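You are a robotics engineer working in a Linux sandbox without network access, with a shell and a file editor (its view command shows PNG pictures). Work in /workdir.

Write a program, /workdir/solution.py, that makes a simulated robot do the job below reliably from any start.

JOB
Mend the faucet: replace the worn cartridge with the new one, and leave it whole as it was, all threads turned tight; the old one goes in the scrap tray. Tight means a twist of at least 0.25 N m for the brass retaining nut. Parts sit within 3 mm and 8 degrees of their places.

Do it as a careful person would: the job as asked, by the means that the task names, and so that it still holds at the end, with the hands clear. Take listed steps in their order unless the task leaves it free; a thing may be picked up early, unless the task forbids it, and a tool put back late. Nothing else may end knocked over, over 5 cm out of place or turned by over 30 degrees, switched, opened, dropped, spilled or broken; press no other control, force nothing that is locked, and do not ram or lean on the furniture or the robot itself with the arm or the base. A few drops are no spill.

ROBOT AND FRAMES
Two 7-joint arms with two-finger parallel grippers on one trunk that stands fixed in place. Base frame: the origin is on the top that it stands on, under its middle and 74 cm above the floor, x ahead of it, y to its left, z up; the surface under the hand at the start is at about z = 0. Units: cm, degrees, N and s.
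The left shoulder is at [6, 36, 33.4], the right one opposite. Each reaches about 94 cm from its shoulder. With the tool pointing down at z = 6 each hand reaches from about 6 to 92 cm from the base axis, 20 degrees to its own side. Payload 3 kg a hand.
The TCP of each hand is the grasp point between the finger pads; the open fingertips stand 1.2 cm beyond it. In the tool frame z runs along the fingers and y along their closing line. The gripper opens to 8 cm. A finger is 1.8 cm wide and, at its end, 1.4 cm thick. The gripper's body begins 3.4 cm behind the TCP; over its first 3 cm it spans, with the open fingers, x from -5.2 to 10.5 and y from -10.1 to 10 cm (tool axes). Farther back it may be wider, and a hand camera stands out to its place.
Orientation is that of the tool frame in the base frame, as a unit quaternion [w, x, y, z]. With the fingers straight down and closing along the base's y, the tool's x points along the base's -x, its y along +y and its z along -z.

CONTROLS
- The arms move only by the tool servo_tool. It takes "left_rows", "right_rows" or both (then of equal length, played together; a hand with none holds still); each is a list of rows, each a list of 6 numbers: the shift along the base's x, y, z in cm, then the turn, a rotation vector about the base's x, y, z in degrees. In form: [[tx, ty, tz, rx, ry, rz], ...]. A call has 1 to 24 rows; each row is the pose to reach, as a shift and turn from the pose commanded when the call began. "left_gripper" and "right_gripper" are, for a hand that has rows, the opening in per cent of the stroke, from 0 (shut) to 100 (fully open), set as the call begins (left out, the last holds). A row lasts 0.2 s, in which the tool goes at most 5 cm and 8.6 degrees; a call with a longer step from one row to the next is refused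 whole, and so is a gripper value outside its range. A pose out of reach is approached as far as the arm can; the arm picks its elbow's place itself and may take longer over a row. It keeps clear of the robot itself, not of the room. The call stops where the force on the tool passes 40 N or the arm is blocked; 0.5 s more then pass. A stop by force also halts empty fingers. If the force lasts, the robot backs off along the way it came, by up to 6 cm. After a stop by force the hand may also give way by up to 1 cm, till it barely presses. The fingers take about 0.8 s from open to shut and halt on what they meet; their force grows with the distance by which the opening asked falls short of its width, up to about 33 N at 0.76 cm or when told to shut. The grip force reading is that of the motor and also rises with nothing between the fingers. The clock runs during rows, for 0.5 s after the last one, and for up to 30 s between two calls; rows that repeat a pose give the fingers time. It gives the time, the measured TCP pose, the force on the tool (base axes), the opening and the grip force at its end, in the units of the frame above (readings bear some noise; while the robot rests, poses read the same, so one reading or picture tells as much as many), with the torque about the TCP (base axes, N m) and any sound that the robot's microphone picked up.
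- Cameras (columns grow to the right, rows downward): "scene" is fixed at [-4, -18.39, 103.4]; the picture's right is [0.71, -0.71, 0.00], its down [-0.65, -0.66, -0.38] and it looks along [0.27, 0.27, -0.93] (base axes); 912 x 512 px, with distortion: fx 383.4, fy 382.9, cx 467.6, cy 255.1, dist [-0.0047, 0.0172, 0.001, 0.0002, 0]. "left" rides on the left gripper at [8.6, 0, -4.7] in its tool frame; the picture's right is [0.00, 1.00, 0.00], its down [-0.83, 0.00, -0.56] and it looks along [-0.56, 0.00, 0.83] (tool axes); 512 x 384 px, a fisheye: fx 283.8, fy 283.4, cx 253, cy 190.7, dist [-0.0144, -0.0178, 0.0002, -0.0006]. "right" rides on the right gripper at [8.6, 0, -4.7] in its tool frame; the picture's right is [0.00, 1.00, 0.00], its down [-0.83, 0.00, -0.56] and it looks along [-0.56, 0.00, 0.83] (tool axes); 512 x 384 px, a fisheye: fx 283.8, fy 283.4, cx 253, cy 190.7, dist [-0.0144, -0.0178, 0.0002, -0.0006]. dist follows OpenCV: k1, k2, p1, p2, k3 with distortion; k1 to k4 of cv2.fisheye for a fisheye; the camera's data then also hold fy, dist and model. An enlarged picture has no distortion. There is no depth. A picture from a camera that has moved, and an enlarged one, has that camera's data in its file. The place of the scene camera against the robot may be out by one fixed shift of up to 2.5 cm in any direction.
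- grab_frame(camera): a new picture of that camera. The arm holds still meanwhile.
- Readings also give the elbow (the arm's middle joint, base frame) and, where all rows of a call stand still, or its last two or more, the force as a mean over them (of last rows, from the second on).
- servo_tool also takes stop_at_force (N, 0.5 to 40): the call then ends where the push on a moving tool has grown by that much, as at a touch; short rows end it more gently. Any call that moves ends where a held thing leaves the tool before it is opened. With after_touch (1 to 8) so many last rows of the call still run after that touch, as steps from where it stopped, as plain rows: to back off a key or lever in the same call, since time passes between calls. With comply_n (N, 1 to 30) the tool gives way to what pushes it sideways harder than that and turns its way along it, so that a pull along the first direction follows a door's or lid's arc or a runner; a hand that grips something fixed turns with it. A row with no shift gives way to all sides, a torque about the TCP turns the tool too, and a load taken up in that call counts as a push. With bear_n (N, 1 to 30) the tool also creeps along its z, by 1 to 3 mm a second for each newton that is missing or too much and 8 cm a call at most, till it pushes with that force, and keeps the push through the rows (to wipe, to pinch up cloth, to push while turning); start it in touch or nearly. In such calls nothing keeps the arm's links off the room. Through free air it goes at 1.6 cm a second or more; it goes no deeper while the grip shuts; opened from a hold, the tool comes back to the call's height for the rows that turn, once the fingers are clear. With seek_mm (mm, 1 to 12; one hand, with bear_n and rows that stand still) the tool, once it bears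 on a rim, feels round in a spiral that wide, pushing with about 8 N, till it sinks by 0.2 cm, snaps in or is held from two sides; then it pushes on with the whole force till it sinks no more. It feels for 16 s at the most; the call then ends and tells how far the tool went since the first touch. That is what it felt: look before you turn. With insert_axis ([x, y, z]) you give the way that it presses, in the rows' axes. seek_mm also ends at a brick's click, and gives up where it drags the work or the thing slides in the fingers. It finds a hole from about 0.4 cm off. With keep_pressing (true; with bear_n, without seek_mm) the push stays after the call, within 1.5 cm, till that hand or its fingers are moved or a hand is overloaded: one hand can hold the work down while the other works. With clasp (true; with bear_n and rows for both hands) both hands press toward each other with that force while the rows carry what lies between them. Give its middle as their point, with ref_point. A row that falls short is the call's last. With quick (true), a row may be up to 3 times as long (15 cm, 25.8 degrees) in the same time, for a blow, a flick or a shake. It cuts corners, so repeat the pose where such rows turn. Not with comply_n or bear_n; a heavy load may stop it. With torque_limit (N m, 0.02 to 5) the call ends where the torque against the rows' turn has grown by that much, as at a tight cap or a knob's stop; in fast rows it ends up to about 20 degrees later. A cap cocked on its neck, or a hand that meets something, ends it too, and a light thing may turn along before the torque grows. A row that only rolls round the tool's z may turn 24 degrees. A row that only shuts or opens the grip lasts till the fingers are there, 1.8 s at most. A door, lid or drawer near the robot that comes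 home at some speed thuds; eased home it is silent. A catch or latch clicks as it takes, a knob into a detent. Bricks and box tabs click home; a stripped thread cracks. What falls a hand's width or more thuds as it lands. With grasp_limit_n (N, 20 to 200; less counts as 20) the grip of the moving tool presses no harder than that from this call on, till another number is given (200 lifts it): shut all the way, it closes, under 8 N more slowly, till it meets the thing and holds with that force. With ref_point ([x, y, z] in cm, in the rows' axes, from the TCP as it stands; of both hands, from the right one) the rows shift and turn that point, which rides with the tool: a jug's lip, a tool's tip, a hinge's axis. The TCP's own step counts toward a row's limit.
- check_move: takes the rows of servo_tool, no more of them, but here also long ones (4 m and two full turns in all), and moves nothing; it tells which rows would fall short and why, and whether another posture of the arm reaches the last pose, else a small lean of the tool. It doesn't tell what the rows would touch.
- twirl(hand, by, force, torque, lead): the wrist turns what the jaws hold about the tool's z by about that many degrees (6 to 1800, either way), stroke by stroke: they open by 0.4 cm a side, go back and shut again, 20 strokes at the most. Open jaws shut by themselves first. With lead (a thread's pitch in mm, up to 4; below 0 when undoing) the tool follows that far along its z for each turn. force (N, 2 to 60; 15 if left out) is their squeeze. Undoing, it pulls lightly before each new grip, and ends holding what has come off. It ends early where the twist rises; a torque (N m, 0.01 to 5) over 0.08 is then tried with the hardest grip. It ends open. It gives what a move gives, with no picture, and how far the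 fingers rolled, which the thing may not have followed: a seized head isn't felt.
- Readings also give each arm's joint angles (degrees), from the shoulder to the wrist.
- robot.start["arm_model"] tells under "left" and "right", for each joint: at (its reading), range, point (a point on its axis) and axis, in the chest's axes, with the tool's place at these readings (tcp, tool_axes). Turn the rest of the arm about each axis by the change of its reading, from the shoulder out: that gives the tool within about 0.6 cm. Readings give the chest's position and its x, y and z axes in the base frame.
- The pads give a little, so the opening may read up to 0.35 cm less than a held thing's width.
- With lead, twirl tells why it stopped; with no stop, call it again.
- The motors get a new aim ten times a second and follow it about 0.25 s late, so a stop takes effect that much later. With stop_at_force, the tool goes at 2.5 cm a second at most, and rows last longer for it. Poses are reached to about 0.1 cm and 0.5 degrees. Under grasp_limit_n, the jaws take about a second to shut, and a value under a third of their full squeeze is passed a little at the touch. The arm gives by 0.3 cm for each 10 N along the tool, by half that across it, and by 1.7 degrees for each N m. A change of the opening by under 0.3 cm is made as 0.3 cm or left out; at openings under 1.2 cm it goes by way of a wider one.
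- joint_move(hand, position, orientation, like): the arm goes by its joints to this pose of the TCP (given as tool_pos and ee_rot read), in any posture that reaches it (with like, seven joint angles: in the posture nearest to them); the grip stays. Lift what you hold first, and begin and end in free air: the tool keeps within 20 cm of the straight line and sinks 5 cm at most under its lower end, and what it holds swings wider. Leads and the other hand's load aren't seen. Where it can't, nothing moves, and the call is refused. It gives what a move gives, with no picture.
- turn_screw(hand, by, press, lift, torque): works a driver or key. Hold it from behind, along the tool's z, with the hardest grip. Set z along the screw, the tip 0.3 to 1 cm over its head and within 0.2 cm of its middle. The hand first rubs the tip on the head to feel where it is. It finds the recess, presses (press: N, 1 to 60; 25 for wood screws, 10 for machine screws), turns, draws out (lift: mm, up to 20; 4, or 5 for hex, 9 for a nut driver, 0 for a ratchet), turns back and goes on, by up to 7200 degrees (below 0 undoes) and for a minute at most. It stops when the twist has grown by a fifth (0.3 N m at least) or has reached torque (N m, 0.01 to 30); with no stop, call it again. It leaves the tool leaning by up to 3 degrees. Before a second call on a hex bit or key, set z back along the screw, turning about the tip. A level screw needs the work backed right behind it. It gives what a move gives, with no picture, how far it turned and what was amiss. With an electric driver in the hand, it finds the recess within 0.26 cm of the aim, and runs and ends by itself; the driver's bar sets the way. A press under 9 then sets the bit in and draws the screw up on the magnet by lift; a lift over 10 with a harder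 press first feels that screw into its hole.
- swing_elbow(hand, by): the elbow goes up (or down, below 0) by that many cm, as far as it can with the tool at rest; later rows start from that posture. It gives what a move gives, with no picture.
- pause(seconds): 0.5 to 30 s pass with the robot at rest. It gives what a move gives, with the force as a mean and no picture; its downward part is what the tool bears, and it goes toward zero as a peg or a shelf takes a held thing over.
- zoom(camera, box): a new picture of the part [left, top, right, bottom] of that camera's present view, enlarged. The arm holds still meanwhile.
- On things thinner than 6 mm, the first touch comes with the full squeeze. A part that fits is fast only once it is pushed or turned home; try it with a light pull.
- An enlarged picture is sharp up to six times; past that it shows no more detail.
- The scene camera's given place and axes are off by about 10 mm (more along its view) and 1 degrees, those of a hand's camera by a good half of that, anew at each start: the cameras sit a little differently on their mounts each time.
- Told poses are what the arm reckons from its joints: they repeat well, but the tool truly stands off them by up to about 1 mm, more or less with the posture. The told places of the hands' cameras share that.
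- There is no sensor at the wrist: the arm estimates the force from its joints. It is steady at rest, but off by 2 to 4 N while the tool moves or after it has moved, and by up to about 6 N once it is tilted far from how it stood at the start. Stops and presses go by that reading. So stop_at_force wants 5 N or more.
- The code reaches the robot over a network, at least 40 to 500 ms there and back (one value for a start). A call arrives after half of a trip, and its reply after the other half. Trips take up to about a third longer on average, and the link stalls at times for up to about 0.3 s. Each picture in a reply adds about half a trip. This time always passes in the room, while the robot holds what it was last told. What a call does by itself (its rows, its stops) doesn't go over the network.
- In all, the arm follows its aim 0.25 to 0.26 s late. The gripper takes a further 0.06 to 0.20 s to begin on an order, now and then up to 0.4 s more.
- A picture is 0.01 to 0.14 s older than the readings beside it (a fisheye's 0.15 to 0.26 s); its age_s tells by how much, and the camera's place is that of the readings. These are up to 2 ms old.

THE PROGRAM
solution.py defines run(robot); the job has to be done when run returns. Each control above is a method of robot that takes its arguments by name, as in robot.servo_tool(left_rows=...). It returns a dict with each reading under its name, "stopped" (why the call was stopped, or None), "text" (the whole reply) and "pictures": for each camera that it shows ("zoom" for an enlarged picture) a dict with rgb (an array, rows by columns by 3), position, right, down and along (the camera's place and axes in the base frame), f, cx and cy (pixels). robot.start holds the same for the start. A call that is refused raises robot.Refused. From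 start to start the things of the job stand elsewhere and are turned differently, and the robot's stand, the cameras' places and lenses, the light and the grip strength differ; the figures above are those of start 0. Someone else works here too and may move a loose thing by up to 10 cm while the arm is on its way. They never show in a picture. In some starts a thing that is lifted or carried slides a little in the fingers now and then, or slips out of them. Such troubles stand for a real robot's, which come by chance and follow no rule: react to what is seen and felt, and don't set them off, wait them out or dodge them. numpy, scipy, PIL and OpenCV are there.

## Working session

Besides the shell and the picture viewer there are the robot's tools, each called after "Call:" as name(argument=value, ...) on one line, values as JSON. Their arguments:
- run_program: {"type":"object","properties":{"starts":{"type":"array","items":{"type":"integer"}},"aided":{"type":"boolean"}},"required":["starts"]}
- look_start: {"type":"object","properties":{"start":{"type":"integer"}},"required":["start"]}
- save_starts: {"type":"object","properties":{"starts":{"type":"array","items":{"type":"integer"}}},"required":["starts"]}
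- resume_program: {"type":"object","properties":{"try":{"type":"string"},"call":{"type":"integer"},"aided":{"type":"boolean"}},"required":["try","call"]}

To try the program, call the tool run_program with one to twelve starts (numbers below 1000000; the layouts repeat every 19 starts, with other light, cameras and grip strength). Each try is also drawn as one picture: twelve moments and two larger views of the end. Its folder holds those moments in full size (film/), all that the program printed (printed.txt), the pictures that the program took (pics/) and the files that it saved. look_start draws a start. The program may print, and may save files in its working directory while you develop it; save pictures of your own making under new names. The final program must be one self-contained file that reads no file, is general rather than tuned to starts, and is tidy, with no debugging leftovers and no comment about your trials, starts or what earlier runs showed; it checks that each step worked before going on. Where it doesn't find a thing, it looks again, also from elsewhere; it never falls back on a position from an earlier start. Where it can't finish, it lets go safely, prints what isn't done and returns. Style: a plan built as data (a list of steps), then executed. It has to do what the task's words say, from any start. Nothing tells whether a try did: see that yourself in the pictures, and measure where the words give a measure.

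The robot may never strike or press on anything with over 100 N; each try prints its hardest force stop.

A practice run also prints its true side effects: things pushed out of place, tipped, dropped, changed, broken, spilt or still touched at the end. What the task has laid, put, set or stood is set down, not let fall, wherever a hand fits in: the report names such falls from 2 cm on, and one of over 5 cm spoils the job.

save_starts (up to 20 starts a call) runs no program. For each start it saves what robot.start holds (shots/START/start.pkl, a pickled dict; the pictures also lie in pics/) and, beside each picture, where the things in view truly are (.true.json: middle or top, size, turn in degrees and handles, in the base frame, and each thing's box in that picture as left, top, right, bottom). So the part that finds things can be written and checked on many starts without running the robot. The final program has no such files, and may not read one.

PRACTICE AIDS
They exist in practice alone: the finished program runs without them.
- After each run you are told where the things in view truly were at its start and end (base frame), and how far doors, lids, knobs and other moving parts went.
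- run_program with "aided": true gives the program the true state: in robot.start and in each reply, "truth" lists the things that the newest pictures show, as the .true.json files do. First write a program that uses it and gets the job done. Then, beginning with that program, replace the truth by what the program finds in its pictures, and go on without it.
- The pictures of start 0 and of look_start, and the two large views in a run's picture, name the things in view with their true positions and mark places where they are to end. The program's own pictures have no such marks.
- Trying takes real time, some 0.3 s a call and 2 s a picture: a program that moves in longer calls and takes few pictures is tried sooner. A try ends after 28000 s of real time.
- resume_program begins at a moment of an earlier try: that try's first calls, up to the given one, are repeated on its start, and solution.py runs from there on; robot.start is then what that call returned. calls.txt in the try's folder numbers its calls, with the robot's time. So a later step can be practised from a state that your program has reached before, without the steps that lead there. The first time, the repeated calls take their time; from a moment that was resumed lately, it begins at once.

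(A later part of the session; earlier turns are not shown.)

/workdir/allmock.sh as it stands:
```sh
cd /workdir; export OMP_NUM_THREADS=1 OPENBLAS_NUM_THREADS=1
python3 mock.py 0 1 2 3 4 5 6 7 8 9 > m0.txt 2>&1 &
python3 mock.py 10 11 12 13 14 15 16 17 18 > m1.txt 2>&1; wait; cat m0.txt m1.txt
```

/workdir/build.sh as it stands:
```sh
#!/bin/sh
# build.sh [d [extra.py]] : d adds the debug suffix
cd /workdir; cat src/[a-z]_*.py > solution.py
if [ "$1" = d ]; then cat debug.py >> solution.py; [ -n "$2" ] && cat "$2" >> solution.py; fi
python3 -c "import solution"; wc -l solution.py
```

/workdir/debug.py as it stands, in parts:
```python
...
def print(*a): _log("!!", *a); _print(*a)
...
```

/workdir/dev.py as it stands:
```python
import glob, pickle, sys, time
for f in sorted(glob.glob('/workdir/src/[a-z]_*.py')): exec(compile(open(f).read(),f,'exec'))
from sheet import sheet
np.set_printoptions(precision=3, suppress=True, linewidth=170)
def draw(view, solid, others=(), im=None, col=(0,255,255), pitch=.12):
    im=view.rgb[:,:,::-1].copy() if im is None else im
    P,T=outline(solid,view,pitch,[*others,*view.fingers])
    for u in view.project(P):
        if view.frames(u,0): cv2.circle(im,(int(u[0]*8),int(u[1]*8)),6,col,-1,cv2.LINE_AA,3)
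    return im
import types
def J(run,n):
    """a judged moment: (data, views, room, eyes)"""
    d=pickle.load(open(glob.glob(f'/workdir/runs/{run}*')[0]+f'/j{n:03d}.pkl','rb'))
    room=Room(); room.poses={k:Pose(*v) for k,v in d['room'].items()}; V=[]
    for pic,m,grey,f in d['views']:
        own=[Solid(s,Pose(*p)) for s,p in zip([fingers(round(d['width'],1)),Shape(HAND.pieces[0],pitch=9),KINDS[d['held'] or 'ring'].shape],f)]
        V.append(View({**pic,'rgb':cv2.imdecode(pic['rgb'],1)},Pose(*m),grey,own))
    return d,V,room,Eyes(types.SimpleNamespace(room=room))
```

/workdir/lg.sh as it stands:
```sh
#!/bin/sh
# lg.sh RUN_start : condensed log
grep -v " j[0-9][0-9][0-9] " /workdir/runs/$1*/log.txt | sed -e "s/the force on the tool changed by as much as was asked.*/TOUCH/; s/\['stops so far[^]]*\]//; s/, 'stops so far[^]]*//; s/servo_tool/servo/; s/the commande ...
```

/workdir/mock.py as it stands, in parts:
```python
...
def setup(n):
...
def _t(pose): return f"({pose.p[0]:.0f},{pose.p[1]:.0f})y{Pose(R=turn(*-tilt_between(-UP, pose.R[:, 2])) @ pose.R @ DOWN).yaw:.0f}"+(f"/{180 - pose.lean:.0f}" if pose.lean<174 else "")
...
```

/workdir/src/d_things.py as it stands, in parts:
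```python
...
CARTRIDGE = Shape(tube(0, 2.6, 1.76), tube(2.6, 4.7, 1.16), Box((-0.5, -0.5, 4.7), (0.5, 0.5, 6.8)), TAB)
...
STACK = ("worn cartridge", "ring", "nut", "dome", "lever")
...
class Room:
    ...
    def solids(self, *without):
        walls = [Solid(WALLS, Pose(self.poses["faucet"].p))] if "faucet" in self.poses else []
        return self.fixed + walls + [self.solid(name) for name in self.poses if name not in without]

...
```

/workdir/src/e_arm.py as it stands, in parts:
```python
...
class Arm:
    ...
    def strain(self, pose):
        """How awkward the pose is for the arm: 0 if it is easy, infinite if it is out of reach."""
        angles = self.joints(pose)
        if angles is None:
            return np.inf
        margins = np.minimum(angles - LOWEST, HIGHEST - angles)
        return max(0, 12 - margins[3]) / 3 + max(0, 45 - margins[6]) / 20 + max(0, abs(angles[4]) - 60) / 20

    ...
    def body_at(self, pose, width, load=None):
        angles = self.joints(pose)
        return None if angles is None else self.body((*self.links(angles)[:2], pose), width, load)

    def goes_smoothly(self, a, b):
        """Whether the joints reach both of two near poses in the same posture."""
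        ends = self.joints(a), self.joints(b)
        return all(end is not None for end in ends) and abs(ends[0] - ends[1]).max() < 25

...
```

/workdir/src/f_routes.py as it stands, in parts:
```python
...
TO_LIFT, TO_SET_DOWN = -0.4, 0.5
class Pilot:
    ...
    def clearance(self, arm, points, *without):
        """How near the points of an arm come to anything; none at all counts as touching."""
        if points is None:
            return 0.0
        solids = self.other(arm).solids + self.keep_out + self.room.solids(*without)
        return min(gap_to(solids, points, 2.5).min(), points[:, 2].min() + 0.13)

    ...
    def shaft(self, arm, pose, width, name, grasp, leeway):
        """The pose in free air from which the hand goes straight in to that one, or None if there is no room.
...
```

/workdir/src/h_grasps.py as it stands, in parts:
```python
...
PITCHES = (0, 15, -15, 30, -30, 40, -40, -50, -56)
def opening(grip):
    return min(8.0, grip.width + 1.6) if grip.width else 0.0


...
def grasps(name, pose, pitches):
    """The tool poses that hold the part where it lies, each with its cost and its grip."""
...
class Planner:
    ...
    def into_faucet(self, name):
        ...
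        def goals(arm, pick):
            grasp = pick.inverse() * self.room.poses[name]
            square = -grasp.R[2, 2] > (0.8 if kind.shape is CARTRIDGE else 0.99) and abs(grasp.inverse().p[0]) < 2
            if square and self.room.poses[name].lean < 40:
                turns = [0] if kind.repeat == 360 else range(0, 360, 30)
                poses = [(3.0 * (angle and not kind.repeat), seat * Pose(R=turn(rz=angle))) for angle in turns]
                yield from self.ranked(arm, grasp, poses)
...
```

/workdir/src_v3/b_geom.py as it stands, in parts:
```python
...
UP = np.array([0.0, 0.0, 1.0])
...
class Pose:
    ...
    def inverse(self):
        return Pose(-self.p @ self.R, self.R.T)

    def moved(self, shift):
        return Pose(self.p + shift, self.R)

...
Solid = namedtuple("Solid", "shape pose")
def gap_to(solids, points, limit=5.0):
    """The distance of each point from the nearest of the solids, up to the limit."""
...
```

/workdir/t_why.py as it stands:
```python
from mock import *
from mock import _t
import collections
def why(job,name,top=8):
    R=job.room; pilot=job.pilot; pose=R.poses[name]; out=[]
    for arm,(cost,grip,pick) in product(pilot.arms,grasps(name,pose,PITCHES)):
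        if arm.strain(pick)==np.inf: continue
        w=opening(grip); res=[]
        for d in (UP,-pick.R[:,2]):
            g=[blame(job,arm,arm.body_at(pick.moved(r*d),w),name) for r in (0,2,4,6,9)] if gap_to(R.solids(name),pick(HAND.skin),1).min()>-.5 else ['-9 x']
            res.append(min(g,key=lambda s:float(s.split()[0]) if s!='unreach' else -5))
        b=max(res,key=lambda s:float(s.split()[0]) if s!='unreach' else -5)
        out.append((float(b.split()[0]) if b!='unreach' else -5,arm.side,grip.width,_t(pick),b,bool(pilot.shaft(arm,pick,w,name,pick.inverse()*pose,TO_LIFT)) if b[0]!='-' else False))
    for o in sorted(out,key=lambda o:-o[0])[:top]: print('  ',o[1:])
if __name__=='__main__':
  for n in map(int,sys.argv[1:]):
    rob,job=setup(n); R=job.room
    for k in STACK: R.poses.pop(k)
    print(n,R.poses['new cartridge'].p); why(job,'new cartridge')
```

```bash
cd /workdir && cat src/g_eyes.py; cat debug.py; cat x_drop.py
```

```text
# ---------------------------------------------------------------- finding and measuring

STANDING = (1.0, 1.0, 0.05, 0.5, 0.5, 10)
LEVEL = (1.0, 1.0, 0.01, 0.03, 0.03, 10)
LYING = (1.0, 1.0, 0.01, 2, 2, 10)
ANYHOW = (1.0, 1.0, 0.3, 6, 6, 10)
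PERCHED = (0.3, 0.3, 0.5, 12, 12, 12)
IN_FINGERS = (0.4, 0.08, 0.4, 1.5, 6, 3)
SQUARE_IN_FINGERS = (0.4, 0.08, 0.4, 0.05, 0.05, 3)
FIXED = (0.1, 0.1, 0.03, 0.3, 0.3, 1.5)
SURE, SURE_WITHOUT_COLOUR = 0.55, 0.66

# The tool's yaw, its height over the lever's dots, and its shift along its own x and y.
CALIBRATION = ((90, 9, -4, 4), (90, 9, 2, -4), (90, 3.5, 0, 0), (150, 4, 0, 0), (210, 4, 0, 0), (190, 18, -3, 0),
               (90, 18, 0, 0), (-10, 18, -3, 0), (-30, 4, 0, 0), (30, 4, 0, 0))


def find_dots(view, near):
    """The pixels of the lever's red dot and of its blue one, or None."""
    blobs = []
    for colour in (vec(*RED) * 0.6, BLUE):
        blobs.append([])
        contours = cv2.findContours(view.tinted(colour).astype(np.uint8), cv2.RETR_LIST, cv2.CHAIN_APPROX_NONE)[0]
        for contour in contours:
            rim = view.cast(contour[:, 0], DOTS_HEIGHT)[:, :2].astype(np.float32)
            moments = cv2.moments(rim)
            if 0.5 < moments["m00"] / DOT_AREA < 1.7 and cv2.minEnclosingCircle(rim)[1] < 0.4:
                blobs[-1].append(vec(moments["m10"] / moments["m00"], moments["m01"] / moments["m00"], DOTS_HEIGHT))
    pairs = [np.array(pair) for pair in product(*blobs) if abs(np.linalg.norm(pair[0] - pair[1]) - DOTS_APART) < 0.2]
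    return view.project(min(pairs, key=lambda pair: np.linalg.norm(pair.mean(axis=0) - near))) if pairs else None


class Eyes:
    """Finds things with the hand cameras and enters them into the room."""

    def __init__(self, pilot):
        self.pilot, self.room = pilot, pilot.room

    def judge(self, views, name, guesses, doubt, reach, axes=None):
        """The best fit from any of the guesses; where the thing may be elsewhere, its colour has to agree too."""
        shape, others = KINDS[name].shape, self.room.solids(name)
        colour = None if doubt is FIXED else KINDS[name].colour
        best, most = Match(None, 0.0), 0.0
        for guess in guesses:
            pose, support = fit(views, Solid(shape, guess), doubt, others, reach, axes)
            tint = colour_share(views, Solid(shape, pose), colour, others) if colour else 1.0
            if views[0].veil is not None:
                support *= min(1.0, max(exposure(view, Solid(shape, pose), others) for view in views) / 0.6)
            if tint > 0.25 and support * (1 + tint) > most:
                best, most = Match(pose, support), support * (1 + tint)
        return best

    def spot(self, views, name, centre, span, step, ways=None):
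        """The best match for a thing that lies on the bench with its core within the span of the centre."""
        kind, others = KINDS[name], self.room.solids(name)
        places = centre * [1, 1, 0] + grid(span, step)
        places[:, 2] = self.room.ground(places) * bool(kind.grips)
        likely = np.zeros(len(places), bool)
        for view in views:
            pixels = view.project(places + core_of(kind.shape))
            signs = view.tinted(kind.colour) if kind.colour else np.linalg.norm(view.grain(2.0), axis=-1) > 0.5
            size = 1 + int(np.ptp(kind.shape.skin[:, 1]) * view.scale(centre))
            likely |= view.shows(pixels) & (sample(cv2.blur(signs * 1.0, (size, size)), pixels[None])[0] > 0.1)
        places = places[likely & ((gap_to(others, places + 1.5 * UP) > 0.4) | (not kind.grips))]
        cells = np.c_[(places - centre)[:, :2] / (24 * step), places[:, 2]].round()
        tiles = [places[(cells == cell).all(axis=1)] for cell in np.unique(cells, axis=0)]
        if kind.grips:
            views, others = [view.veiled(self.room.things(name)) for view in views], []
        matches = []
        for way in ways or kind.ways:
            bundles = [(rest.moved(tile.mean(axis=0)), tile - tile.mean(axis=0))
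                       for tile, rest in product(tiles, rests(kind, way, step))]
            guesses = search(views, kind.shape, bundles, step, others)
            matches.append(self.judge(views, name, guesses, ANYHOW if kind.grips else STANDING, 2 * step))
        return max(matches, key=lambda match: match.support)

    def spot_on_faucet(self, views, name):
        """The best match for a part that sits on the faucet: home, perched, cocked or lying across its mouth."""
        kind, seat, others = KINDS[name], self.room.seat(name), self.room.solids(name)
        if not kind.colour:
            views = [view.veiled(self.room.things(name)) for view in views]
        core, room_above = core_of(kind.shape), 15.5 - kind.seat
        guesses = []
        for attitudes, span, step in (([rest.R for rest in rests(kind, UPRIGHT, 0.3)], 0.4, 0.2), (cocked(kind), 1.2, 0.3)):
            shifts = np.concatenate([grid(span, step) + (z - room_above / 2) * UP for z in np.arange(0, room_above, step)])
            bundles = [(Pose(seat(core + room_above / 2 * UP), R) * Pose(-core), shifts) for R in attitudes]
            guesses += search(views, kind.shape, bundles, step, others, keep=6)
        return self.judge(views, name, guesses, PERCHED, 0.6)

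    def spot_in_fingers(self, view, name, tool, pose):
        """The best match for a held part; the farther it would have slid from that pose, the clearer it must be."""
        shape, matches = KINDS[name].shape, []
        grasp, spins = tool.inverse() * pose, range(-12, 13, 2) if shape is LEVER else [0]

        def merit(match):
            slide = np.linalg.norm((match.pose or pose)(shape.skin) - pose(shape.skin), axis=1).mean()
            return match.support - 0.1 * min(1.2, slide)

        for span, pitches in ((1.0, range(-24, 25, 8)), (2.0, range(-90, 91, 10))):
            shifts = grid(span, span / 10)[:, [0, 2, 1]] @ tool.R.T
            bundles = [(tool * Pose(R=turn(ry=pitch)) * grasp * Pose(R=turn(rz=spin)), shifts)
                       for pitch, spin in product(pitches, spins)]
            guesses = [pose] + search([view], shape, bundles, span / 10, view.fingers, keep=6 if shape is LEVER else 3)
            matches += [self.judge([view], name, [guess], IN_FINGERS, 0.3, tool.R) for guess in guesses]
            if max(matches, key=merit).support > SURE_WITHOUT_COLOUR:
                break
        return max(matches, key=merit)

    def views_of(self, point, radius, name, slants=(12, 35)):
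        """Enlarged pictures of the point from different sides."""
        views, stations = [], []
        for slant in slants:
            if self.pilot.face(point, 20, slant, name, stations):
                stations.append(self.pilot.arm.pose)
                views.append(self.pilot.arm.look(point, radius))
        return views

    def inspect(self, name, point):
        """Look closely for the part with its core at that point; enter it and tell whether it is there."""
        kind = KINDS[name]
        views = self.views_of(point, np.linalg.norm(kind.shape.skin - core_of(kind.shape), axis=1).max() + 2, name)
        if not views:
            return False
        match = self.spot_on_faucet(views, name) if point[2] > 8 else self.spot(views, name, point, 2.0, 0.2)
        if match.support < (SURE if kind.colour else SURE_WITHOUT_COLOUR):
            return False
        pose = match.pose
        if point[2] < 8:
            centre, axis = pose(middle_of(kind.shape)), pose.R[:, 2]
            plumb = np.sign(axis[2]) * UP if abs(axis[2]) > 0.7 else unit(axis * [1, 1, 0])
            flat = Pose(centre, turn(*tilt_between(axis, plumb)) @ pose.R) * Pose(-middle_of(kind.shape))
            level = self.judge(views, name, [self.room.grounded(name, flat)], LEVEL if plumb[2] else LYING, 0.3)
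            if level.support > max(SURE, match.support - 0.2):
                pose = self.room.grounded(name, level.pose)
        if kind.shape is CARTRIDGE and pose.lean < 30:
            def tab_rating(guess):
                hiding = [Solid(CARTRIDGE, guess), *self.room.solids(name)]
                return sum(rate([view], Solid(Shape(TAB), guess), np.zeros((1, 3)), 0.03, hiding)[0] for view in views)
            pose = max((pose * Pose(R=turn(rz=quarter)) for quarter in range(0, 360, 90)), key=tab_rating)
        self.room.poses[name] = pose
        return True

    def locate(self, name, last_seen):
        """Find a part anew. Till then, the hands keep off the top of the faucet, where it may have landed."""
        self.room.poses.pop(name, None)
        faucet, shape = self.room.poses["faucet"], KINDS[name].shape
        above = np.linalg.norm((last_seen - faucet.p)[:2]) < 8 and last_seen[2] > 8
        if above:
            self.pilot.rise()
            self.pilot.keep_out = [Solid(Shape(tube(8, 17.5, np.ptp(shape.skin, axis=0).max()), pitch=9), faucet)]
        if not (above and self.inspect(name, faucet((KINDS[name].seat + 2) * UP)) or self.comb(name, last_seen)):
            raise Setback(f"the {name} is nowhere to be seen")
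        self.pilot.keep_out = []

    def comb(self, name, last_seen):
        """Look over the bench where a part was seen last, then farther and farther off, and again from new sides."""
        aims = [aim for aim in vec(27, -8, 0) + grid(44, 22) if 0 < aim[0] < 66 and -66 < aim[1] < 50]
        aims = [last_seen * [1, 1, 0]] * 3 + sorted(aims, key=lambda aim: np.linalg.norm(aim - last_seen)) * 2
        stations = {}
        for aim in aims:
            before = stations.setdefault(tuple(aim), [])
            if self.pilot.face(aim + 2 * UP, 32, 25, name, before):
                before.append(self.pilot.arm.pose)
                match = self.spot([self.pilot.arm.look(aim, 16)], name, aim, 15, 0.35)
                likely = match.support > (0.7 * SURE if KINDS[name].colour else SURE)
                if likely and self.inspect(name, match.pose(core_of(KINDS[name].shape))):
                    return True
        return False

    def find_tray(self):
        """See whether the tray still stands where it did, and follow it if not."""
        pose = self.room.poses["tray"]
        if self.pilot.face(pose(2 * UP), 26, 25, "tray"):
            views = [self.pilot.arm.look()]
            match = self.judge(views, "tray", [pose], STANDING, 0.6)
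            if match.support < SURE:
                match = self.spot(views, "tray", pose.p, 14, 0.5)
            if match.support > SURE:
                self.room.poses["tray"] = match.pose

    def check(self, name):
        """Measure a part at rest anew from where the hand stands; tell whether it is still about there."""
        kind, pose = KINDS[name], self.room.poses[name]
        view = self.pilot.arm.look(self.room.middle(name), 5.0)
        guesses = search([view], kind.shape, [(pose, grid(1.2, 0.12))], 0.12, self.room.solids(name) + view.fingers)
        match = self.judge([view], name, [pose, *guesses], LEVEL if pose.lean < 2 else LYING, 0.3)
        if match.support > kind.plain:
            self.room.poses[name] = match.pose
        return match.support > kind.plain

    def would_see(self, name, tool):
        """Whether the spout leaves the hand's camera a free view of the part from that tool pose."""
        shape, pose = self.room.solid(name)
        eyes = (tool * self.pilot.arm.lens).p + grid(0.5, 0.5)
        return all(in_sight(pose(shape.pieces[0].skin(1.0)), eye, [self.room.solid("faucet")]).mean() > 0.8 for eye in eyes)

    def measure_load(self):
        """Measure how the held part sits in the fingers; give the view, or None if it doesn't show the part."""
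        arm = self.pilot.arm
        shape, pose = arm.load()
        view = arm.look(pose(middle_of(shape) * 0.5), 5.5)
        match = self.spot_in_fingers(view, arm.held, arm.pose, view.fingers.pop().pose)
        if match.support < 0.8 * SURE:
            return None
        if shape is not CARTRIDGE and (pose.inverse() * match.pose).lean < 3:
            square = self.judge([view], arm.held, [Pose(match.pose.p, pose.R)], SQUARE_IN_FINGERS, 0.2, arm.pose.R)
            match = square if square.support > match.support - 0.1 else match
        arm.grasp = arm.pose.inverse() * match.pose
        view.fingers.append(arm.load())
        return view

    def calibrate(self):
        """Find the true place of the working arm's camera from many views of the two dots on the lever."""
        arm, near, sightings = self.pilot.arm, self.room.poses["faucet"].p + DOTS_HEIGHT * UP, []
        for yaw, height, x, y in CALIBRATION:
            R = turn(rz=arm.sign * yaw) @ DOWN
            pose = Pose(near + height * UP + R @ vec(x, y, 0), R)
            if arm.strain(pose) < np.inf and self.pilot.travel(pose):
                view = arm.look(near, 3.0)
                dots = find_dots(view, near)
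                if dots is not None:
                    sightings.append((view, dots))
        if len(sightings) < 5:
            raise Setback(f"the {arm.side} camera doesn't see the dots of the lever")

        def misses(values):
            dots = values[6:].reshape(2, 3)
            errors = [0.02 * values[:3], 0.01 * values[3:6], [dots[:, 2].mean() - DOTS_HEIGHT]]
            for view, pixels in sightings:
                view.pose = view.told * Pose(values[:3], turn(*values[3:6]))
                errors.append((view.project(dots) - pixels).ravel() / view.scale(near))
            return np.concatenate(errors)

        first = np.r_[np.zeros(6), sightings[0][0].cast(sightings[0][1], DOTS_HEIGHT).ravel()]
        result = least_squares(misses, first, loss="soft_l1", f_scale=0.05)
        if np.median(abs(result.fun)) > 0.05:
            raise Setback(f"the views of the {arm.side} camera don't agree")
        arm.mount = Pose(result.x[:3], turn(*result.x[3:6]))
        return [View(view.picture, arm.mount, arm.grey, view.fingers) for view, _ in sightings]


# ======== development only
import time as _time, pickle as _pickle, os as _os
np.set_printoptions(precision=2, suppress=True, linewidth=170)
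_T0 = _time.time(); _N = [0]; _TRUTH = {}; _CALLS = [0]
_NAMES = {"lever": "faucet lever", "dome": "trim dome", "nut": "brass retaining nut", "ring": "pressure ring",
          "new cartridge": "cartridge", "tray": "scrap tray"}
def _p(pose): return f"{pose.p} y{pose.yaw:.1f} l{pose.lean:.1f}" if pose is not None else "None"
def _t(pose): return f"{pose.p} y{Pose(R=turn(*-tilt_between(-UP, pose.R[:, 2])) @ pose.R @ DOWN).yaw:.0f} l{180 - pose.lean:.0f}"
def _log(*a): _print(f"[{_CALLS[0]} {_time.time() - _T0:.0f}s]", *a, file=open("log.txt", "a"), flush=True)
_print = print
def print(*a): _log("!!", *a); _print(*a)
def _draw(view, solid, others, im, col):
    P, _ = outline(solid, view, max(.1, 5 / view.scale(solid.pose.p)), [*others, *view.fingers])
    for u in view.project(P):
        if view.frames(u, 0): cv2.circle(im, (int(u[0] * 8), int(u[1] * 8)), 6, col, -1, cv2.LINE_AA, 3)
_judge = Eyes.judge
def _judge2(self, views, name, guesses, doubt, reach, axes=None):
    m = _judge(self, views, name, guesses, doubt, reach, axes); _N[0] += 1
    t = _TRUTH.get(_NAMES.get(name, name)); extra = ""
    if t and m.pose is not None and "centre" in t:
        sh = KINDS[name].shape; extra = f"err {m.pose((sh.low + sh.high) / 2) - t['centre']} yaw {wrap(m.pose.yaw - t['yaw'] - 90):.0f}"
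    _log(f"  j{_N[0]:03d} {name}: {_p(m.pose)} sup {m.support:.2f}", extra)
    ims = []
    for v in views[:4]:
        im = v.rgb[:, :, ::-1].copy()
        pose = m.pose or (guesses[0] if guesses else None)
        if pose: _draw(v, Solid(KINDS[name].shape, pose), self.room.solids(name), im, (0, 255, 255) if m.pose else (0, 0, 255))
        cv2.putText(im, f"{_N[0]} {name} {m.support:.2f}", (4, 20), 0, .7, (0, 255, 0), 2)
        ims.append(cv2.copyMakeBorder(im, 0, 512 - im.shape[0], 0, 512 - im.shape[1], 0))
    if ims: cv2.imwrite(f"j{_N[0]:03d}.jpg", np.hstack(ims))
    pp = lambda p: None if p is None else (p.p, p.R)
    _pickle.dump(dict(name=name, pose=pp(m.pose), support=m.support, doubt=doubt, reach=reach, axes=axes, truth=t, guesses=[pp(g) for g in guesses],
        room={k: pp(p) for k, p in self.room.poses.items()}, width=self.pilot.arm.width, tool=pp(self.pilot.arm.pose), held=self.pilot.arm.held,
        grasp=pp(self.pilot.arm.grasp), views=[({**v.picture, "rgb": cv2.imencode(".jpg", v.rgb, [1, 96])[1]}, pp(v.told.inverse() * v.pose), v.grey, [pp(f.pose) for f in v.fingers]) for v in views]), open(f"j{_N[0]:03d}.pkl", "wb"))
    return m
Eyes.judge = _judge2
_transfer = Planner.transfer
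def _transfer2(self, name, goals, *a, **k):
    c = _CALLS[0]; t = _transfer(self, name, goals, *a, **k)
    _log(f" plan {name} ({_CALLS[0] - c} calls):", t and f"{t.arm.side} w{t.grip.width} pick {_t(t.pick)} -> {_t(t.place)}")
    return t
Planner.transfer = _transfer2
_cal = Eyes.calibrate
def _cal2(self):
    r = _cal(self); a = self.pilot.arm; _log(" mount", a.mount.p, turn_of(a.mount.R), "views", len(r), "lens", a.lens.p, "grey", a.grey); return r
Eyes.calibrate = _cal2
_carry = carry_out
def carry_out(job, step):
    _log("STEP", PLAN_ALL.index(step), step.text); pp = lambda p: (p.p.tolist(), p.R.tolist())
    if _STATE and not job.room.poses:
        job.room.poses = {k: Pose(*v) for k, v in _STATE["room"].items()}; job.pilot.arm = job.pilot.arms[_STATE["arm"]]; job.pilot.arms[1].choose_rest(_STATE.get("rest", 38))
        for a, (m, l, g) in zip(job.pilot.arms, _STATE["arms"]): a.mount = Pose(*m); a.lens = Pose(*l); a.lenses = [a.lens] * 20; a.grey = vec(*g)
    _pickle.dump(dict(calls=_CALLS[0], rest=float(job.pilot.arms[1].rest.p[1]), room={k: pp(v) for k, v in job.room.poses.items()}, arm=job.pilot.arms.index(job.arm), head=list(map(float, job.robot.start["pictures"]["scene"]["position"])),
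        arms=[(pp(a.mount), pp(a.lens), list(map(float, a.grey))) for a in job.pilot.arms]), open(f"state{PLAN_ALL.index(step)}.pkl", "wb"))
    return _carry(job, step)
PLAN_ALL = list(PLAN); _STATE = None
class _Robot:
    def __init__(s, r): s._r = r; s.start = r.start; s.Refused = r.Refused
    def __getattr__(s, k):
        def call(**a):
            try: r = getattr(s._r, k)(**a); _CALLS[0] += 1
            except s.Refused as e: _CALLS[0] += 1; _log("    REFUSED", k, np.round(a.get("position", 0), 1), str(e)[:100]); raise
            for t in r.get("truth") or []: _TRUTH[t["name"]] = t
            h = a.get("hand") or ("left" if "left_rows" in a else "right")
            if k not in ("check_move", "zoom", "grab_frame", "pause"):
                w, x, y, z = r[h + "_ee_rot"]; P = Pose(r[h + "_tool_pos"], Rotation.from_quat([x, y, z, w]).as_matrix())
                open("trace.txt", "a").write(f"{_CALLS[0]} t{r['time_s']:.0f} {k[:5]} {h} {_t(P)} w{r[h + '_width']} J{r[h + '_joint angles']} E{r[h + '_elbow']} F{r[h + '_ft_force']} T{r[h + '_wrist_torque']}\n")
            if k == "check_move":
                if "every row" not in r["text"]: _log("    check:", r["text"][:170].replace("\n", " | "))
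            elif k not in ("zoom", "grab_frame") and (r.get("stopped") or r.get("heard") or k not in ("servo_tool", "joint_move", "pause") or "bear_n" in a or a.get(h + "_gripper") == 0 or "out of reach" in r["text"]):
                more = [l for l in r["text"].split("\n") if l and not l.startswith(("left_", "right_", "chest", "time", "head", "stopped", "heard", "truth", "left joints", "right joints"))]
                _log(f"   {k} {h} p={r[h + '_tool_pos']} F={r[h + '_ft_force']} Tz={r[h + '_wrist_torque'][2]} w={r[h + '_width']}", (r.get("stopped") or "")[:110], r.get("heard") or "", str(more)[:260] if more else "")
            return r
        return call
_run = run
def run(robot):
    for t in robot.start.get("truth") or []: _TRUTH[t["name"]] = t
    r = _Robot(robot)
    if _STATE:
        r.start = dict(robot.start); pics = {"scene": {"position": _STATE["head"]}}
        for h in ("left", "right"): reply = r.grab_frame(camera=h); pics[h] = reply["pictures"][h]
        r.start = {**robot.pause(seconds=0.5), "pictures": pics}; _CALLS[0] += 1; _CALLS[0] += _STATE["calls"]
    _run(r); _log("end")


import random as _random
_rnd = _random.Random(); _drops = []
_leave = Job.leave
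def _leave2(self):
    arm = self.arm; fresh = arm.held and arm.exit is not None and arm.exit.p[2] > arm.pose.p[2] + 1 and _picking
    _leave(self)
    if fresh and len(_drops) < 3 and arm.held not in _drops and _rnd.random() < {"new cartridge": .7, "worn cartridge": .45, "lever": .3}.get(arm.held, .15):
        _drops.append(arm.held); _log("  TEST DROP", arm.held)
        arm.move([Pose(arm.pose.p + [_rnd.uniform(-.5, .5), _rnd.uniform(-.5, .5), 0], arm.pose.R @ turn(ry=_rnd.choice([0, 8, -8])))])
        held, arm.held = arm.held, None; arm.open(min(8, arm.gripped + 1.2)); arm.held = held; arm.open(0)
Job.leave = _leave2
_picking = []
_pick = Job.pick
def _pick2(self, name, transfer):
    _picking.append(1)
    try: return _pick(self, name, transfer)
    finally: _picking.clear()
Job.pick = _pick2
```

```bash
cd /workdir && export OMP_NUM_THREADS=1 OPENBLAS_NUM_THREADS=1; time python3 t_why.py 1; time python3 mock.py 1
```

```text
1 [ 18.3 -14.8   0. ]
   ('left', 2.3, '(18,-15)y-178/40', '1.0 pole [-0.0, -2.0, 21.0]', True)
   ('left', 1.0, '(18,-15)y-148/15', '0.0 other [10.0, -23.0, 32.0]', False)
   ('left', 2.3, '(18,-15)y-148/15', '0.0 other [10.0, -23.0, 30.0]', False)
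   ('left', 1.0, '(18,-15)y-148', '-0.1 faucet [24.0, -19.0, 12.0]', False)
   ('left', 2.3, '(18,-15)y167/40', '-0.1 faucet [19.0, -5.0, 8.0]', False)
   ('left', 2.3, '(18,-15)y-178/30', '-0.1 faucet [23.0, -16.0, 12.0]', False)
   ('left', 2.3, '(18,-15)y-163/15', '-0.2 faucet [24.0, -14.0, 11.0]', False)
   ('left', 2.3, '(18,-15)y167/30', '-0.3 faucet [20.0, -7.0, 8.0]', False)
L 1 | lev L (30,-35)y180 | dom L (40,-35)y165 | nut L (25,-28)y120 | rin 6s L (50,30)y-90 | wor 10s R (18,0)y90>(18,20)y90 | new 7s None | new 38s None | rin L (18,0)y150 | nut L (18,0)y-15 | nut L (18,0)y-45 | dom L (18,0)y-75 | lev L (18,0)y180 calls 226
real	0m6.103s
user	0m5.961s
sys	0m0.072s

real	1m40.594s
user	1m37.460s
sys	0m3.095s
```

```bash
cd /workdir && export OMP_NUM_THREADS=1 OPENBLAS_NUM_THREADS=1; ./lg.sh 040_start58 200 | grep -A25 "STEP 10" | head -50; cat > t_sh.py <<'E'
from mock import *
from mock import _t
n=int(sys.argv[1]); rob,job=setup(n); R=job.room
for k in STACK: R.poses.pop(k)
name='new cartridge'; pilot=job.pilot; pose=R.poses[name]; shape=CARTRIDGE
for arm,(cost,grip,pick) in product(pilot.arms,grasps(name,pose,PITCHES)):
    if arm.strain(pick)==np.inf: continue
    w=opening(grip); grasp=pick.inverse()*pose
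    if pilot.clearance(arm,arm.body_at(pick,w),name)<0.1: continue
    s=[]
    for rise in range(0,14):
        here=pick.moved(rise*UP); hand=arm.body_at(here,w)
        if hand is None: s.append('x'); break
        g=pilot.clearance(arm,hand,name); free=gap_to([Solid(shape,pose)],hand).min(); c=gap_to(R.solids(name),(here*grasp)(shape.skin),2.5).min()
        s.append(f"{g:.1f}/{free:.1f}/{c:.1f}"+("" if arm.goes_smoothly(here,here.moved(2*UP)) else "!"))
        if g<0: break
    print(arm.side,grip.width,_t(pick),' '.join(s), bool(pilot.shaft(arm,pick,w,name,grasp,TO_LIFT)))
E
python3 t_sh.py 1
```

```text
[253 952s] STEP 10 put in the new cartridge
[257 965s]  plan new cartridge (4 calls): left w2.3 pick [ 18.57 -14.59   4.19] y-161 l15 -> [17.55  0.06 12.69] y164 l15
[263 977s] !! put in the new cartridge: the new cartridge isn't where it was
[281 1022s]  plan new cartridge (2 calls): left w1.0 pick [ 18.54 -14.54   6.29] y-148 l15 -> [17.55  0.06 14.79] y179 l15
[288 1034s] !! put in the new cartridge: the new cartridge isn't where it was
[306 1076s]  plan new cartridge (2 calls): left w1.0 pick [ 18.55 -14.54   6.29] y-148 l15 -> [17.55  0.06 14.79] y179 l15
[316 1094s]    servo left p=[18.63, -14.55, 6.31] F=[1.0, 0.3, -0.5] Tz=-0.08 w=0.93   
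[333 1134s]    servo left p=[17.52, 0.06, 14.84] F=[0.6, 0.5, -2.1] Tz=-0.14 w=0.93 stopped in row 5 (left hand): TOUCH
[337 1140s] STEP 11 put on the ring
[339 1147s]  plan ring (2 calls): left w3.6 pick [50.02 29.89  1.43] y-76 l0 -> [17.55  0.06 12.52] y149 l0
[349 1166s]    servo left p=[50.03, 29.86, 1.46] F=[0.2, 0.6, 0.2] Tz=-0.03 w=3.69   
[366 1212s]    servo left p=[17.51, 0.04, 12.59] F=[0.0, 0.2, -0.6] Tz=-0.13 w=3.63 stopped in row 3 (left hand): TOUCH
[370 1218s] STEP 12 put on the nut
[371 1220s]     check: left hand would fall short: row 7 (row 7: the arm would meet the robot's body; short by 0.9 cm and 0.0 degrees; no clear posture reaches the last pose from here; it does 
[373 1225s]  plan nut (3 calls): left w5.15 pick [ 24.92 -27.47   2.21] y119 l0 -> [17.55  0.06 12.2 ] y164 l0
[384 1245s]    servo left p=[25.03, -27.45, 2.24] F=[0.5, 1.4, -1.5] Tz=-0.09 w=5.31   
[400 1292s]    servo left p=[17.44, 0.01, 13.04] F=[0.7, 0.8, -1.0] Tz=0.04 w=5.31 stopped in row 9 (left hand): TOUCH
[404 1298s] STEP 13 tighten the nut
[406 1299s]  plan nut (2 calls): left w5.15 pick [17.76  0.01 13.06] y-49 l0 -> [17.76  0.01 13.06] y-49 l0
[411 1307s] !! tighten the nut: the nut isn't where it was
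[422 1332s]  plan nut (2 calls): left w5.15 pick [17.46  0.06 12.61] y-15 l1 -> [17.46  0.06 12.61] y-15 l1
[430 1400s]    twirl left p=[17.48, 0.02, 12.24] F=[0.8, 0.8, -1.5] Tz=0.01 w=6.72   
[431 1458s]    twirl left p=[17.63, 0.08, 12.08] F=[-0.3, 1.1, -1.4] Tz=-0.12 w=6.48 the twist at the wrist rose to the torque asked for  
[442 1493s] STEP 14 snap on the dome
[444 1504s]  plan dome (2 calls): left w6.0 pick [ 39.95 -35.04   1.8 ] y-91 l0 -> [17.55  0.06 12.2 ] y-91 l0
[453 1525s]    servo left p=[39.93, -35.04, 1.86] F=[-0.2, -0.4, -0.8] Tz=-0.19 w=5.82   
right 1.0 (18,-15)y-148/15 1.3/0.3/2.5! 1.7/0.8/2.5! x False
right 2.3 (18,-15)y-148/15 0.2/0.3/2.5 0.6/0.8/2.5 1.2/0.8/2.5! 1.7/1.4/2.5! x False
right 3.55 (18,-15)y32/30 0.1/-0.0/2.5 1.1/-0.0/2.5! 1.5/0.6/2.5! x False
right 3.55 (18,-15)y2/30 0.1/-0.1/2.5 0.5/-0.1/2.5! 0.8/0.6/2.5! x False
right 3.55 (18,-15)y17/15 0.3/-0.0/2.5 0.2/-0.0/2.5 -0.0/0.4/2.5! False
right 3.55 (18,-15)y17/30 0.1/-0.1/2.5 0.8/-0.1/2.5! 0.8/0.5/2.5! x False
left 2.3 (18,-15)y-178/40 1.0/0.3/2.5 1.0/0.8/2.5 1.1/0.8/2.5 1.1/1.3/2.5 1.2/1.3/2.5 1.1/1.6/2.5 1.2/2.4/2.5 1.2/3.3/2.2 1.2/4.2/2.2 1.2/5.0/2.2 1.2/5.0/2.2 0.7/5.0/2.3 -0.2/5.0/2.5 True
```

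```bash
cd /workdir && export OMP_NUM_THREADS=1 OPENBLAS_NUM_THREADS=1; sed -i 's/^PITCHES = .*/PITCHES = (0, 7, -7, 15, -15, 22, -22, 30, -30, 40, -40, -50, -56)/' src/h_grasps.py; ./build.sh; head -12 dev.py; python3 t_sh.py 1
```

```text
1866 solution.py
import glob, pickle, sys, time
for f in sorted(glob.glob('/workdir/src/[a-z]_*.py')): exec(compile(open(f).read(),f,'exec'))
from sheet import sheet
np.set_printoptions(precision=3, suppress=True, linewidth=170)
def draw(view, solid, others=(), im=None, col=(0,255,255), pitch=.12):
    im=view.rgb[:,:,::-1].copy() if im is None else im
    P,T=outline(solid,view,pitch,[*others,*view.fingers])
    for u in view.project(P):
        if view.frames(u,0): cv2.circle(im,(int(u[0]*8),int(u[1]*8)),6,col,-1,cv2.LINE_AA,3)
    return im
import types
def J(run,n):
right 1.0 (18,-15)y32/22 1.4/0.3/2.5! x False
right 1.0 (18,-15)y-148/7 0.7/0.3/2.5! x False
right 1.0 (18,-15)y-148/15 1.3/0.3/2.5! 1.7/0.8/2.5! x False
right 1.0 (18,-15)y-148/22 1.6/0.3/2.5! 2.5/0.8/2.5! x False
right 2.3 (18,-15)y32/22 0.6/0.3/2.5 0.8/0.8/2.5 1.4/0.8/2.5! 2.1/1.4/2.5! x False
right 2.3 (18,-15)y-148/15 0.2/0.3/2.5 0.6/0.8/2.5 1.2/0.8/2.5! 1.7/1.4/2.5! x False
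right 2.3 (18,-15)y2/22 0.5/0.3/2.5! 1.1/0.8/2.5! x False
right 2.3 (18,-15)y17/22 0.9/0.3/2.5! 1.1/0.8/2.5! x False
right 3.55 (18,-15)y32/30 0.1/-0.0/2.5 1.1/-0.0/2.5! 1.5/0.6/2.5! x False
right 3.55 (18,-15)y2/22 0.2/-0.1/2.5 -0.1/0.1/2.5 False
right 3.55 (18,-15)y2/30 0.1/-0.1/2.5 0.5/-0.1/2.5! 0.8/0.6/2.5! x False
right 3.55 (18,-15)y17/15 0.3/-0.0/2.5 0.2/-0.0/2.5 -0.0/0.4/2.5! False
right 3.55 (18,-15)y17/22 0.3/-0.1/2.5 0.8/0.0/2.5 0.7/0.5/2.5 1.0/1.1/2.5! 1.2/1.4/2.5! x False
right 3.55 (18,-15)y17/30 0.1/-0.1/2.5 0.8/-0.1/2.5! 0.8/0.5/2.5! x False
left 1.0 (18,-15)y-148/7 0.7/0.3/2.5 0.8/0.8/2.5 1.4/0.8/2.5 1.6/1.4/2.5 1.9/2.3/2.5 2.4/3.2/2.5 2.5/4.2/2.5 2.5/5.0/2.2 2.5/5.0/2.2 2.5/5.0/2.2 2.5/5.0/2.2 2.5/5.0/2.3 2.5/5.0/2.5 2.5/5.0/2.5 True
left 2.3 (18,-15)y-178/40 1.0/0.3/2.5 1.0/0.8/2.5 1.1/0.8/2.5 1.1/1.3/2.5 1.2/1.3/2.5 1.1/1.6/2.5 1.2/2.4/2.5 1.2/3.3/2.2 1.2/4.2/2.2 1.2/5.0/2.2 1.2/5.0/2.2 0.7/5.0/2.3 -0.2/5.0/2.5 True
```

```bash
cd /workdir; time sh allmock.sh
```

```text
L 0 | lev L (48,-18)y180 | dom L (45,-28)y150 | nut L (30,-35)y165 | rin L (20,-20)y15 | wor 14s R (22,0)y90>(22,20)y90 | new L (8,-16)y-165/7>(22,0)y180/7 | rin L (22,0)y-60 | nut L (22,0)y-135 | nut L (22,0)y-45 | dom L (22,0)y-75 | lev L (22,0)y180 calls 230
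L 1 | lev L (30,-35)y180 | dom L (40,-35)y165 | nut L (25,-28)y120 | rin 5s L (50,30)y-90 | wor 14s R (18,0)y90>(18,20)y90 | new L (18,-15)y-148/7>(18,0)y180/7 | rin L (18,0)y135 | nut L (17,0)y165/7 | nut L (18,0)y-45 | dom L (18,0)y180/7 | lev L (18,0)y180 calls 236
L 2 | lev L (40,-35)y180 | dom L (10,-18)y-135 | nut L (40,30)y-105 | rin L (20,-22)y15 | wor 12s R (22,-5)y90/7>(22,15)y90/7 | new R (12,-4)y14/22>(22,-5)y90/22 | rin L (22,-5)y135 | nut L (22,-5)y165/7 | nut L (22,-5)y-45 | dom L (22,-5)y135 | lev L (22,-5)y180/7 calls 233
L 3 | lev L (30,-35)y180 | dom L (42,-30)y150 | nut L (25,-28)y-150 | rin L (35,20)y-150 | wor 10s R (22,0)y90>(22,20)y90 | new L (19,-14)y-19>(22,0)y0 | rin L (22,0)y-15/7 | nut L (22,0)y-105 | nut L (22,0)y-45 | dom L (22,0)y-75 | lev L (22,0)y180 calls 234
L 4 | lev L (48,-20)y180 | dom L (30,-35)y150 | nut L (42,-30)y165 | rin L (52,-28)y150 | wor 11s R (22,0)y90>(22,20)y90 | new L (21,-18)y-115/7>(22,-0)y0/7 | rin L (22,-0)y-15/7 | nut L (22,0)y-15 | nut L (22,0)y-45 | dom L (22,0)y-135 | lev L (22,0)y180 calls 228
L 5 | lev L (45,-25)y180 | dom L (30,-35)y150 | nut L (40,-32)y165 | rin L (52,-20)y120 | wor 12s R (22,0)y90>(22,20)y90 | new L (14,-18)y-100>(22,0)y-90 | rin L (22,0)y-75 | nut L (22,0)y-75 | nut L (22,0)y-45 | dom L (22,0)y-135 | lev L (22,0)y180 calls 230
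L 6 | lev R (38,-22)y180 | dom R (48,-25)y165 | nut R (40,-32)y45 | rin R (50,-35)y75 | wor 12s R (22,10)y180/15>(22,30)y180/15 | new L (13,-17)y4/22>(22,10)y-90/22 | rin R (22,10)y15 | nut R (22,10)y15/7 | nut R (22,10)y-165 | dom R (22,10)y90 | lev R (22,10)y180 calls 236
L 7 | lev L (30,-35)y180 | dom L (40,-35)y150 | nut L (25,-28)y-150 | rin L (40,30)y-120 | wor 12s R (22,0)y90>(22,20)y90 | new L (15,-17)y175>(22,0)y180 | rin 7s L (22,-0)y-150/7 | nut L (22,0)y165 | nut L (22,0)y-45 | dom L (22,-0)y-120/7 | lev L (22,0)y180 calls 234
L 8 | lev R (48,-10)y180 | dom R (38,-22)y180 | nut R (48,-20)y45 | rin R (45,-30)y45 | wor 14s R (22,10)y90/15>(24,30)y45/15 | new L (13,-18)y-150/30>(22,10)y180/30 | rin R (22,10)y15 | nut R (22,10)y15 | nut R (22,10)y-165 | dom R (22,10)y135/7 | lev R (22,10)y180 calls 233
L 9 | lev L (48,-18)y180 | dom L (45,-28)y150 | nut L (30,-35)y165 | rin 5s L (35,-28)y150 | wor 12s R (22,0)y90>(22,20)y90 | new L (15,-16)y-133>(22,0)y-0 | rin L (22,0)y0 | nut L (22,0)y-15 | nut L (22,0)y-45 | dom L (22,0)y-75 | lev L (22,0)y180 calls 232
L 10 | lev L (30,-38)y180 | dom L (40,30)y-165 | nut L (12,-18)y-150 | rin L (50,30)y-105 | wor 14s R (22,0)y90>(22,20)y90 | new 6s Ln (25,-21)y22/7>(22,-0)y150/7 | rin L (22,0)y180 | nut L (22,0)y165 | nut L (22,0)y-45 | dom L (22,0)y15/7 | lev L (22,0)y180 calls 237
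L 11 | lev L (45,-15)y180 | dom L (45,-25)y150 | nut L (30,-35)y165 | rin L (40,-35)y150 | wor 12s R (22,0)y90>(22,20)y90 | new R (12,-3)y38/15>(22,0)y180/15 | rin R (22,-0)y60/7 | nut L (22,0)y-135 | nut L (22,0)y-45 | dom L (22,0)y0 | lev L (22,0)y180 calls 232
L 12 | lev L (48,-28)y180 | dom L (40,-20)y150 | nut L (40,-35)y165 | rin L (35,0)y165 | wor 9s L (22,-10)y180/22>(22,10)y180/22 | new L (13,-12)y134/7>(22,-10)y-90/7 | rin L (22,-10)y-90 | nut L (22,-10)y-75/7 | nut L (22,-10)y-45 | dom L (22,-10)y-60 | lev L (22,-10)y180 calls 227
L 13 | lev R (38,-25)y180 | dom R (48,-28)y165 | nut R (40,-35)y45 | rin R (50,-38)y60 | wor 10s R (18,5)y90>(18,24)y135 | new L (11,-11)y-44/15>(18,5)y-90/15 | rin R (18,5)y15 | nut R (17,5)y15/7 | nut R (18,5)y-165 | dom R (18,5)y75 | lev R (18,5)y180 calls 236
L 14 | lev R (42,-12)y180 | dom R (40,-22)y165 | nut R (50,-18)y45 | rin R (40,-32)y60 | wor 10s R (18,5)y90>(18,24)y135 | new R (28,4)y46>(18,5)y180 | rin R (18,5)y105/7 | nut R (18,5)y15 | nut R (18,5)y-165 | dom R (18,5)y90 | lev R (18,5)y180 calls 233
L 15 | lev R (48,-15)y180 | dom R (38,-22)y165 | nut R (48,-25)y45 | rin R (40,-32)y60 | wor 13s R (22,10)y90/15>(24,30)y45/15 | new L (26,-7)y-149/22>(22,10)y-90/22 | rin R (22,10)y0/7 | nut R (22,10)y15 | nut R (22,10)y-165 | dom R (22,10)y135/7 | lev R (22,10)y180 calls 234
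L 16 | lev R (40,-20)y180 | dom R (38,-30)y165 | nut R (50,-20)y45 | rin R (48,-30)y60 | wor 10s R (18,5)y90>(18,24)y135 | new L (12,-23)y-82/15>(18,5)y90/15 | rin R (18,5)y15 | nut R (18,5)y15 | nut R (18,5)y-165 | dom R (18,5)y120/7 | lev R (18,5)y180 calls 233
L 17 | lev L (38,28)y-135 | dom L (48,30)y-165 | nut L (38,12)y165 | rin L (38,-35)y180 | wor 11s L (22,-10)y-90/15>(22,10)y-90/15 | new L (34,-5)y-161>(22,-10)y-0 | rin L (22,-10)y-105 | nut L (22,-10)y-45 | nut L (22,-10)y-45 | dom L (22,-10)y-15 | lev L (22,-10)y180/7 calls 228
L 18 | lev L (30,-30)y180 | dom L (40,-28)y150 | nut R (50,-30)y45 | rin R (40,-38)y60 | wor 10s R (22,5)y90>(22,24)y135 | new L (12,-12)y164/15>(22,5)y180/15 | rin R (22,5)y30/7 | nut R (22,5)y15 | nut R (22,5)y-165 | dom R (22,5)y90 | lev L (22,5)y180 calls 236
real	7m11.295s
user	12m55.786s
sys	0m26.977s
```

```bash
cd /workdir && sed -i 's/^PITCHES = .*/PITCHES = (0, 7, -7, 15, -15, 22, -22, 30, -30, 40, -40, -50, -56)/; s/(0.8 if kind.shape is CARTRIDGE else 0.99)/(0.8 if kind.shape is CARTRIDGE else 0.995)/' src/h_grasps.py && grep -n "0.995" src/h_grasps.py && ./build.sh d && cat lg.sh
```

```text
116:            square = -grasp.R[2, 2] > (0.8 if kind.shape is CARTRIDGE else 0.995) and abs(grasp.inverse().p[0]) < 2
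1951 solution.py
#!/bin/sh
# lg.sh RUN_start : condensed log
grep -v " j[0-9][0-9][0-9] " /workdir/runs/$1*/log.txt | sed -e "s/the force on the tool changed by as much as was asked.*/TOUCH/; s/\['stops so far[^]]*\]//; s/, 'stops so far[^]]*//; s/servo_tool/servo/; s/the commanded pose.* \[/[/" | cut -c1-${2:-200}
```

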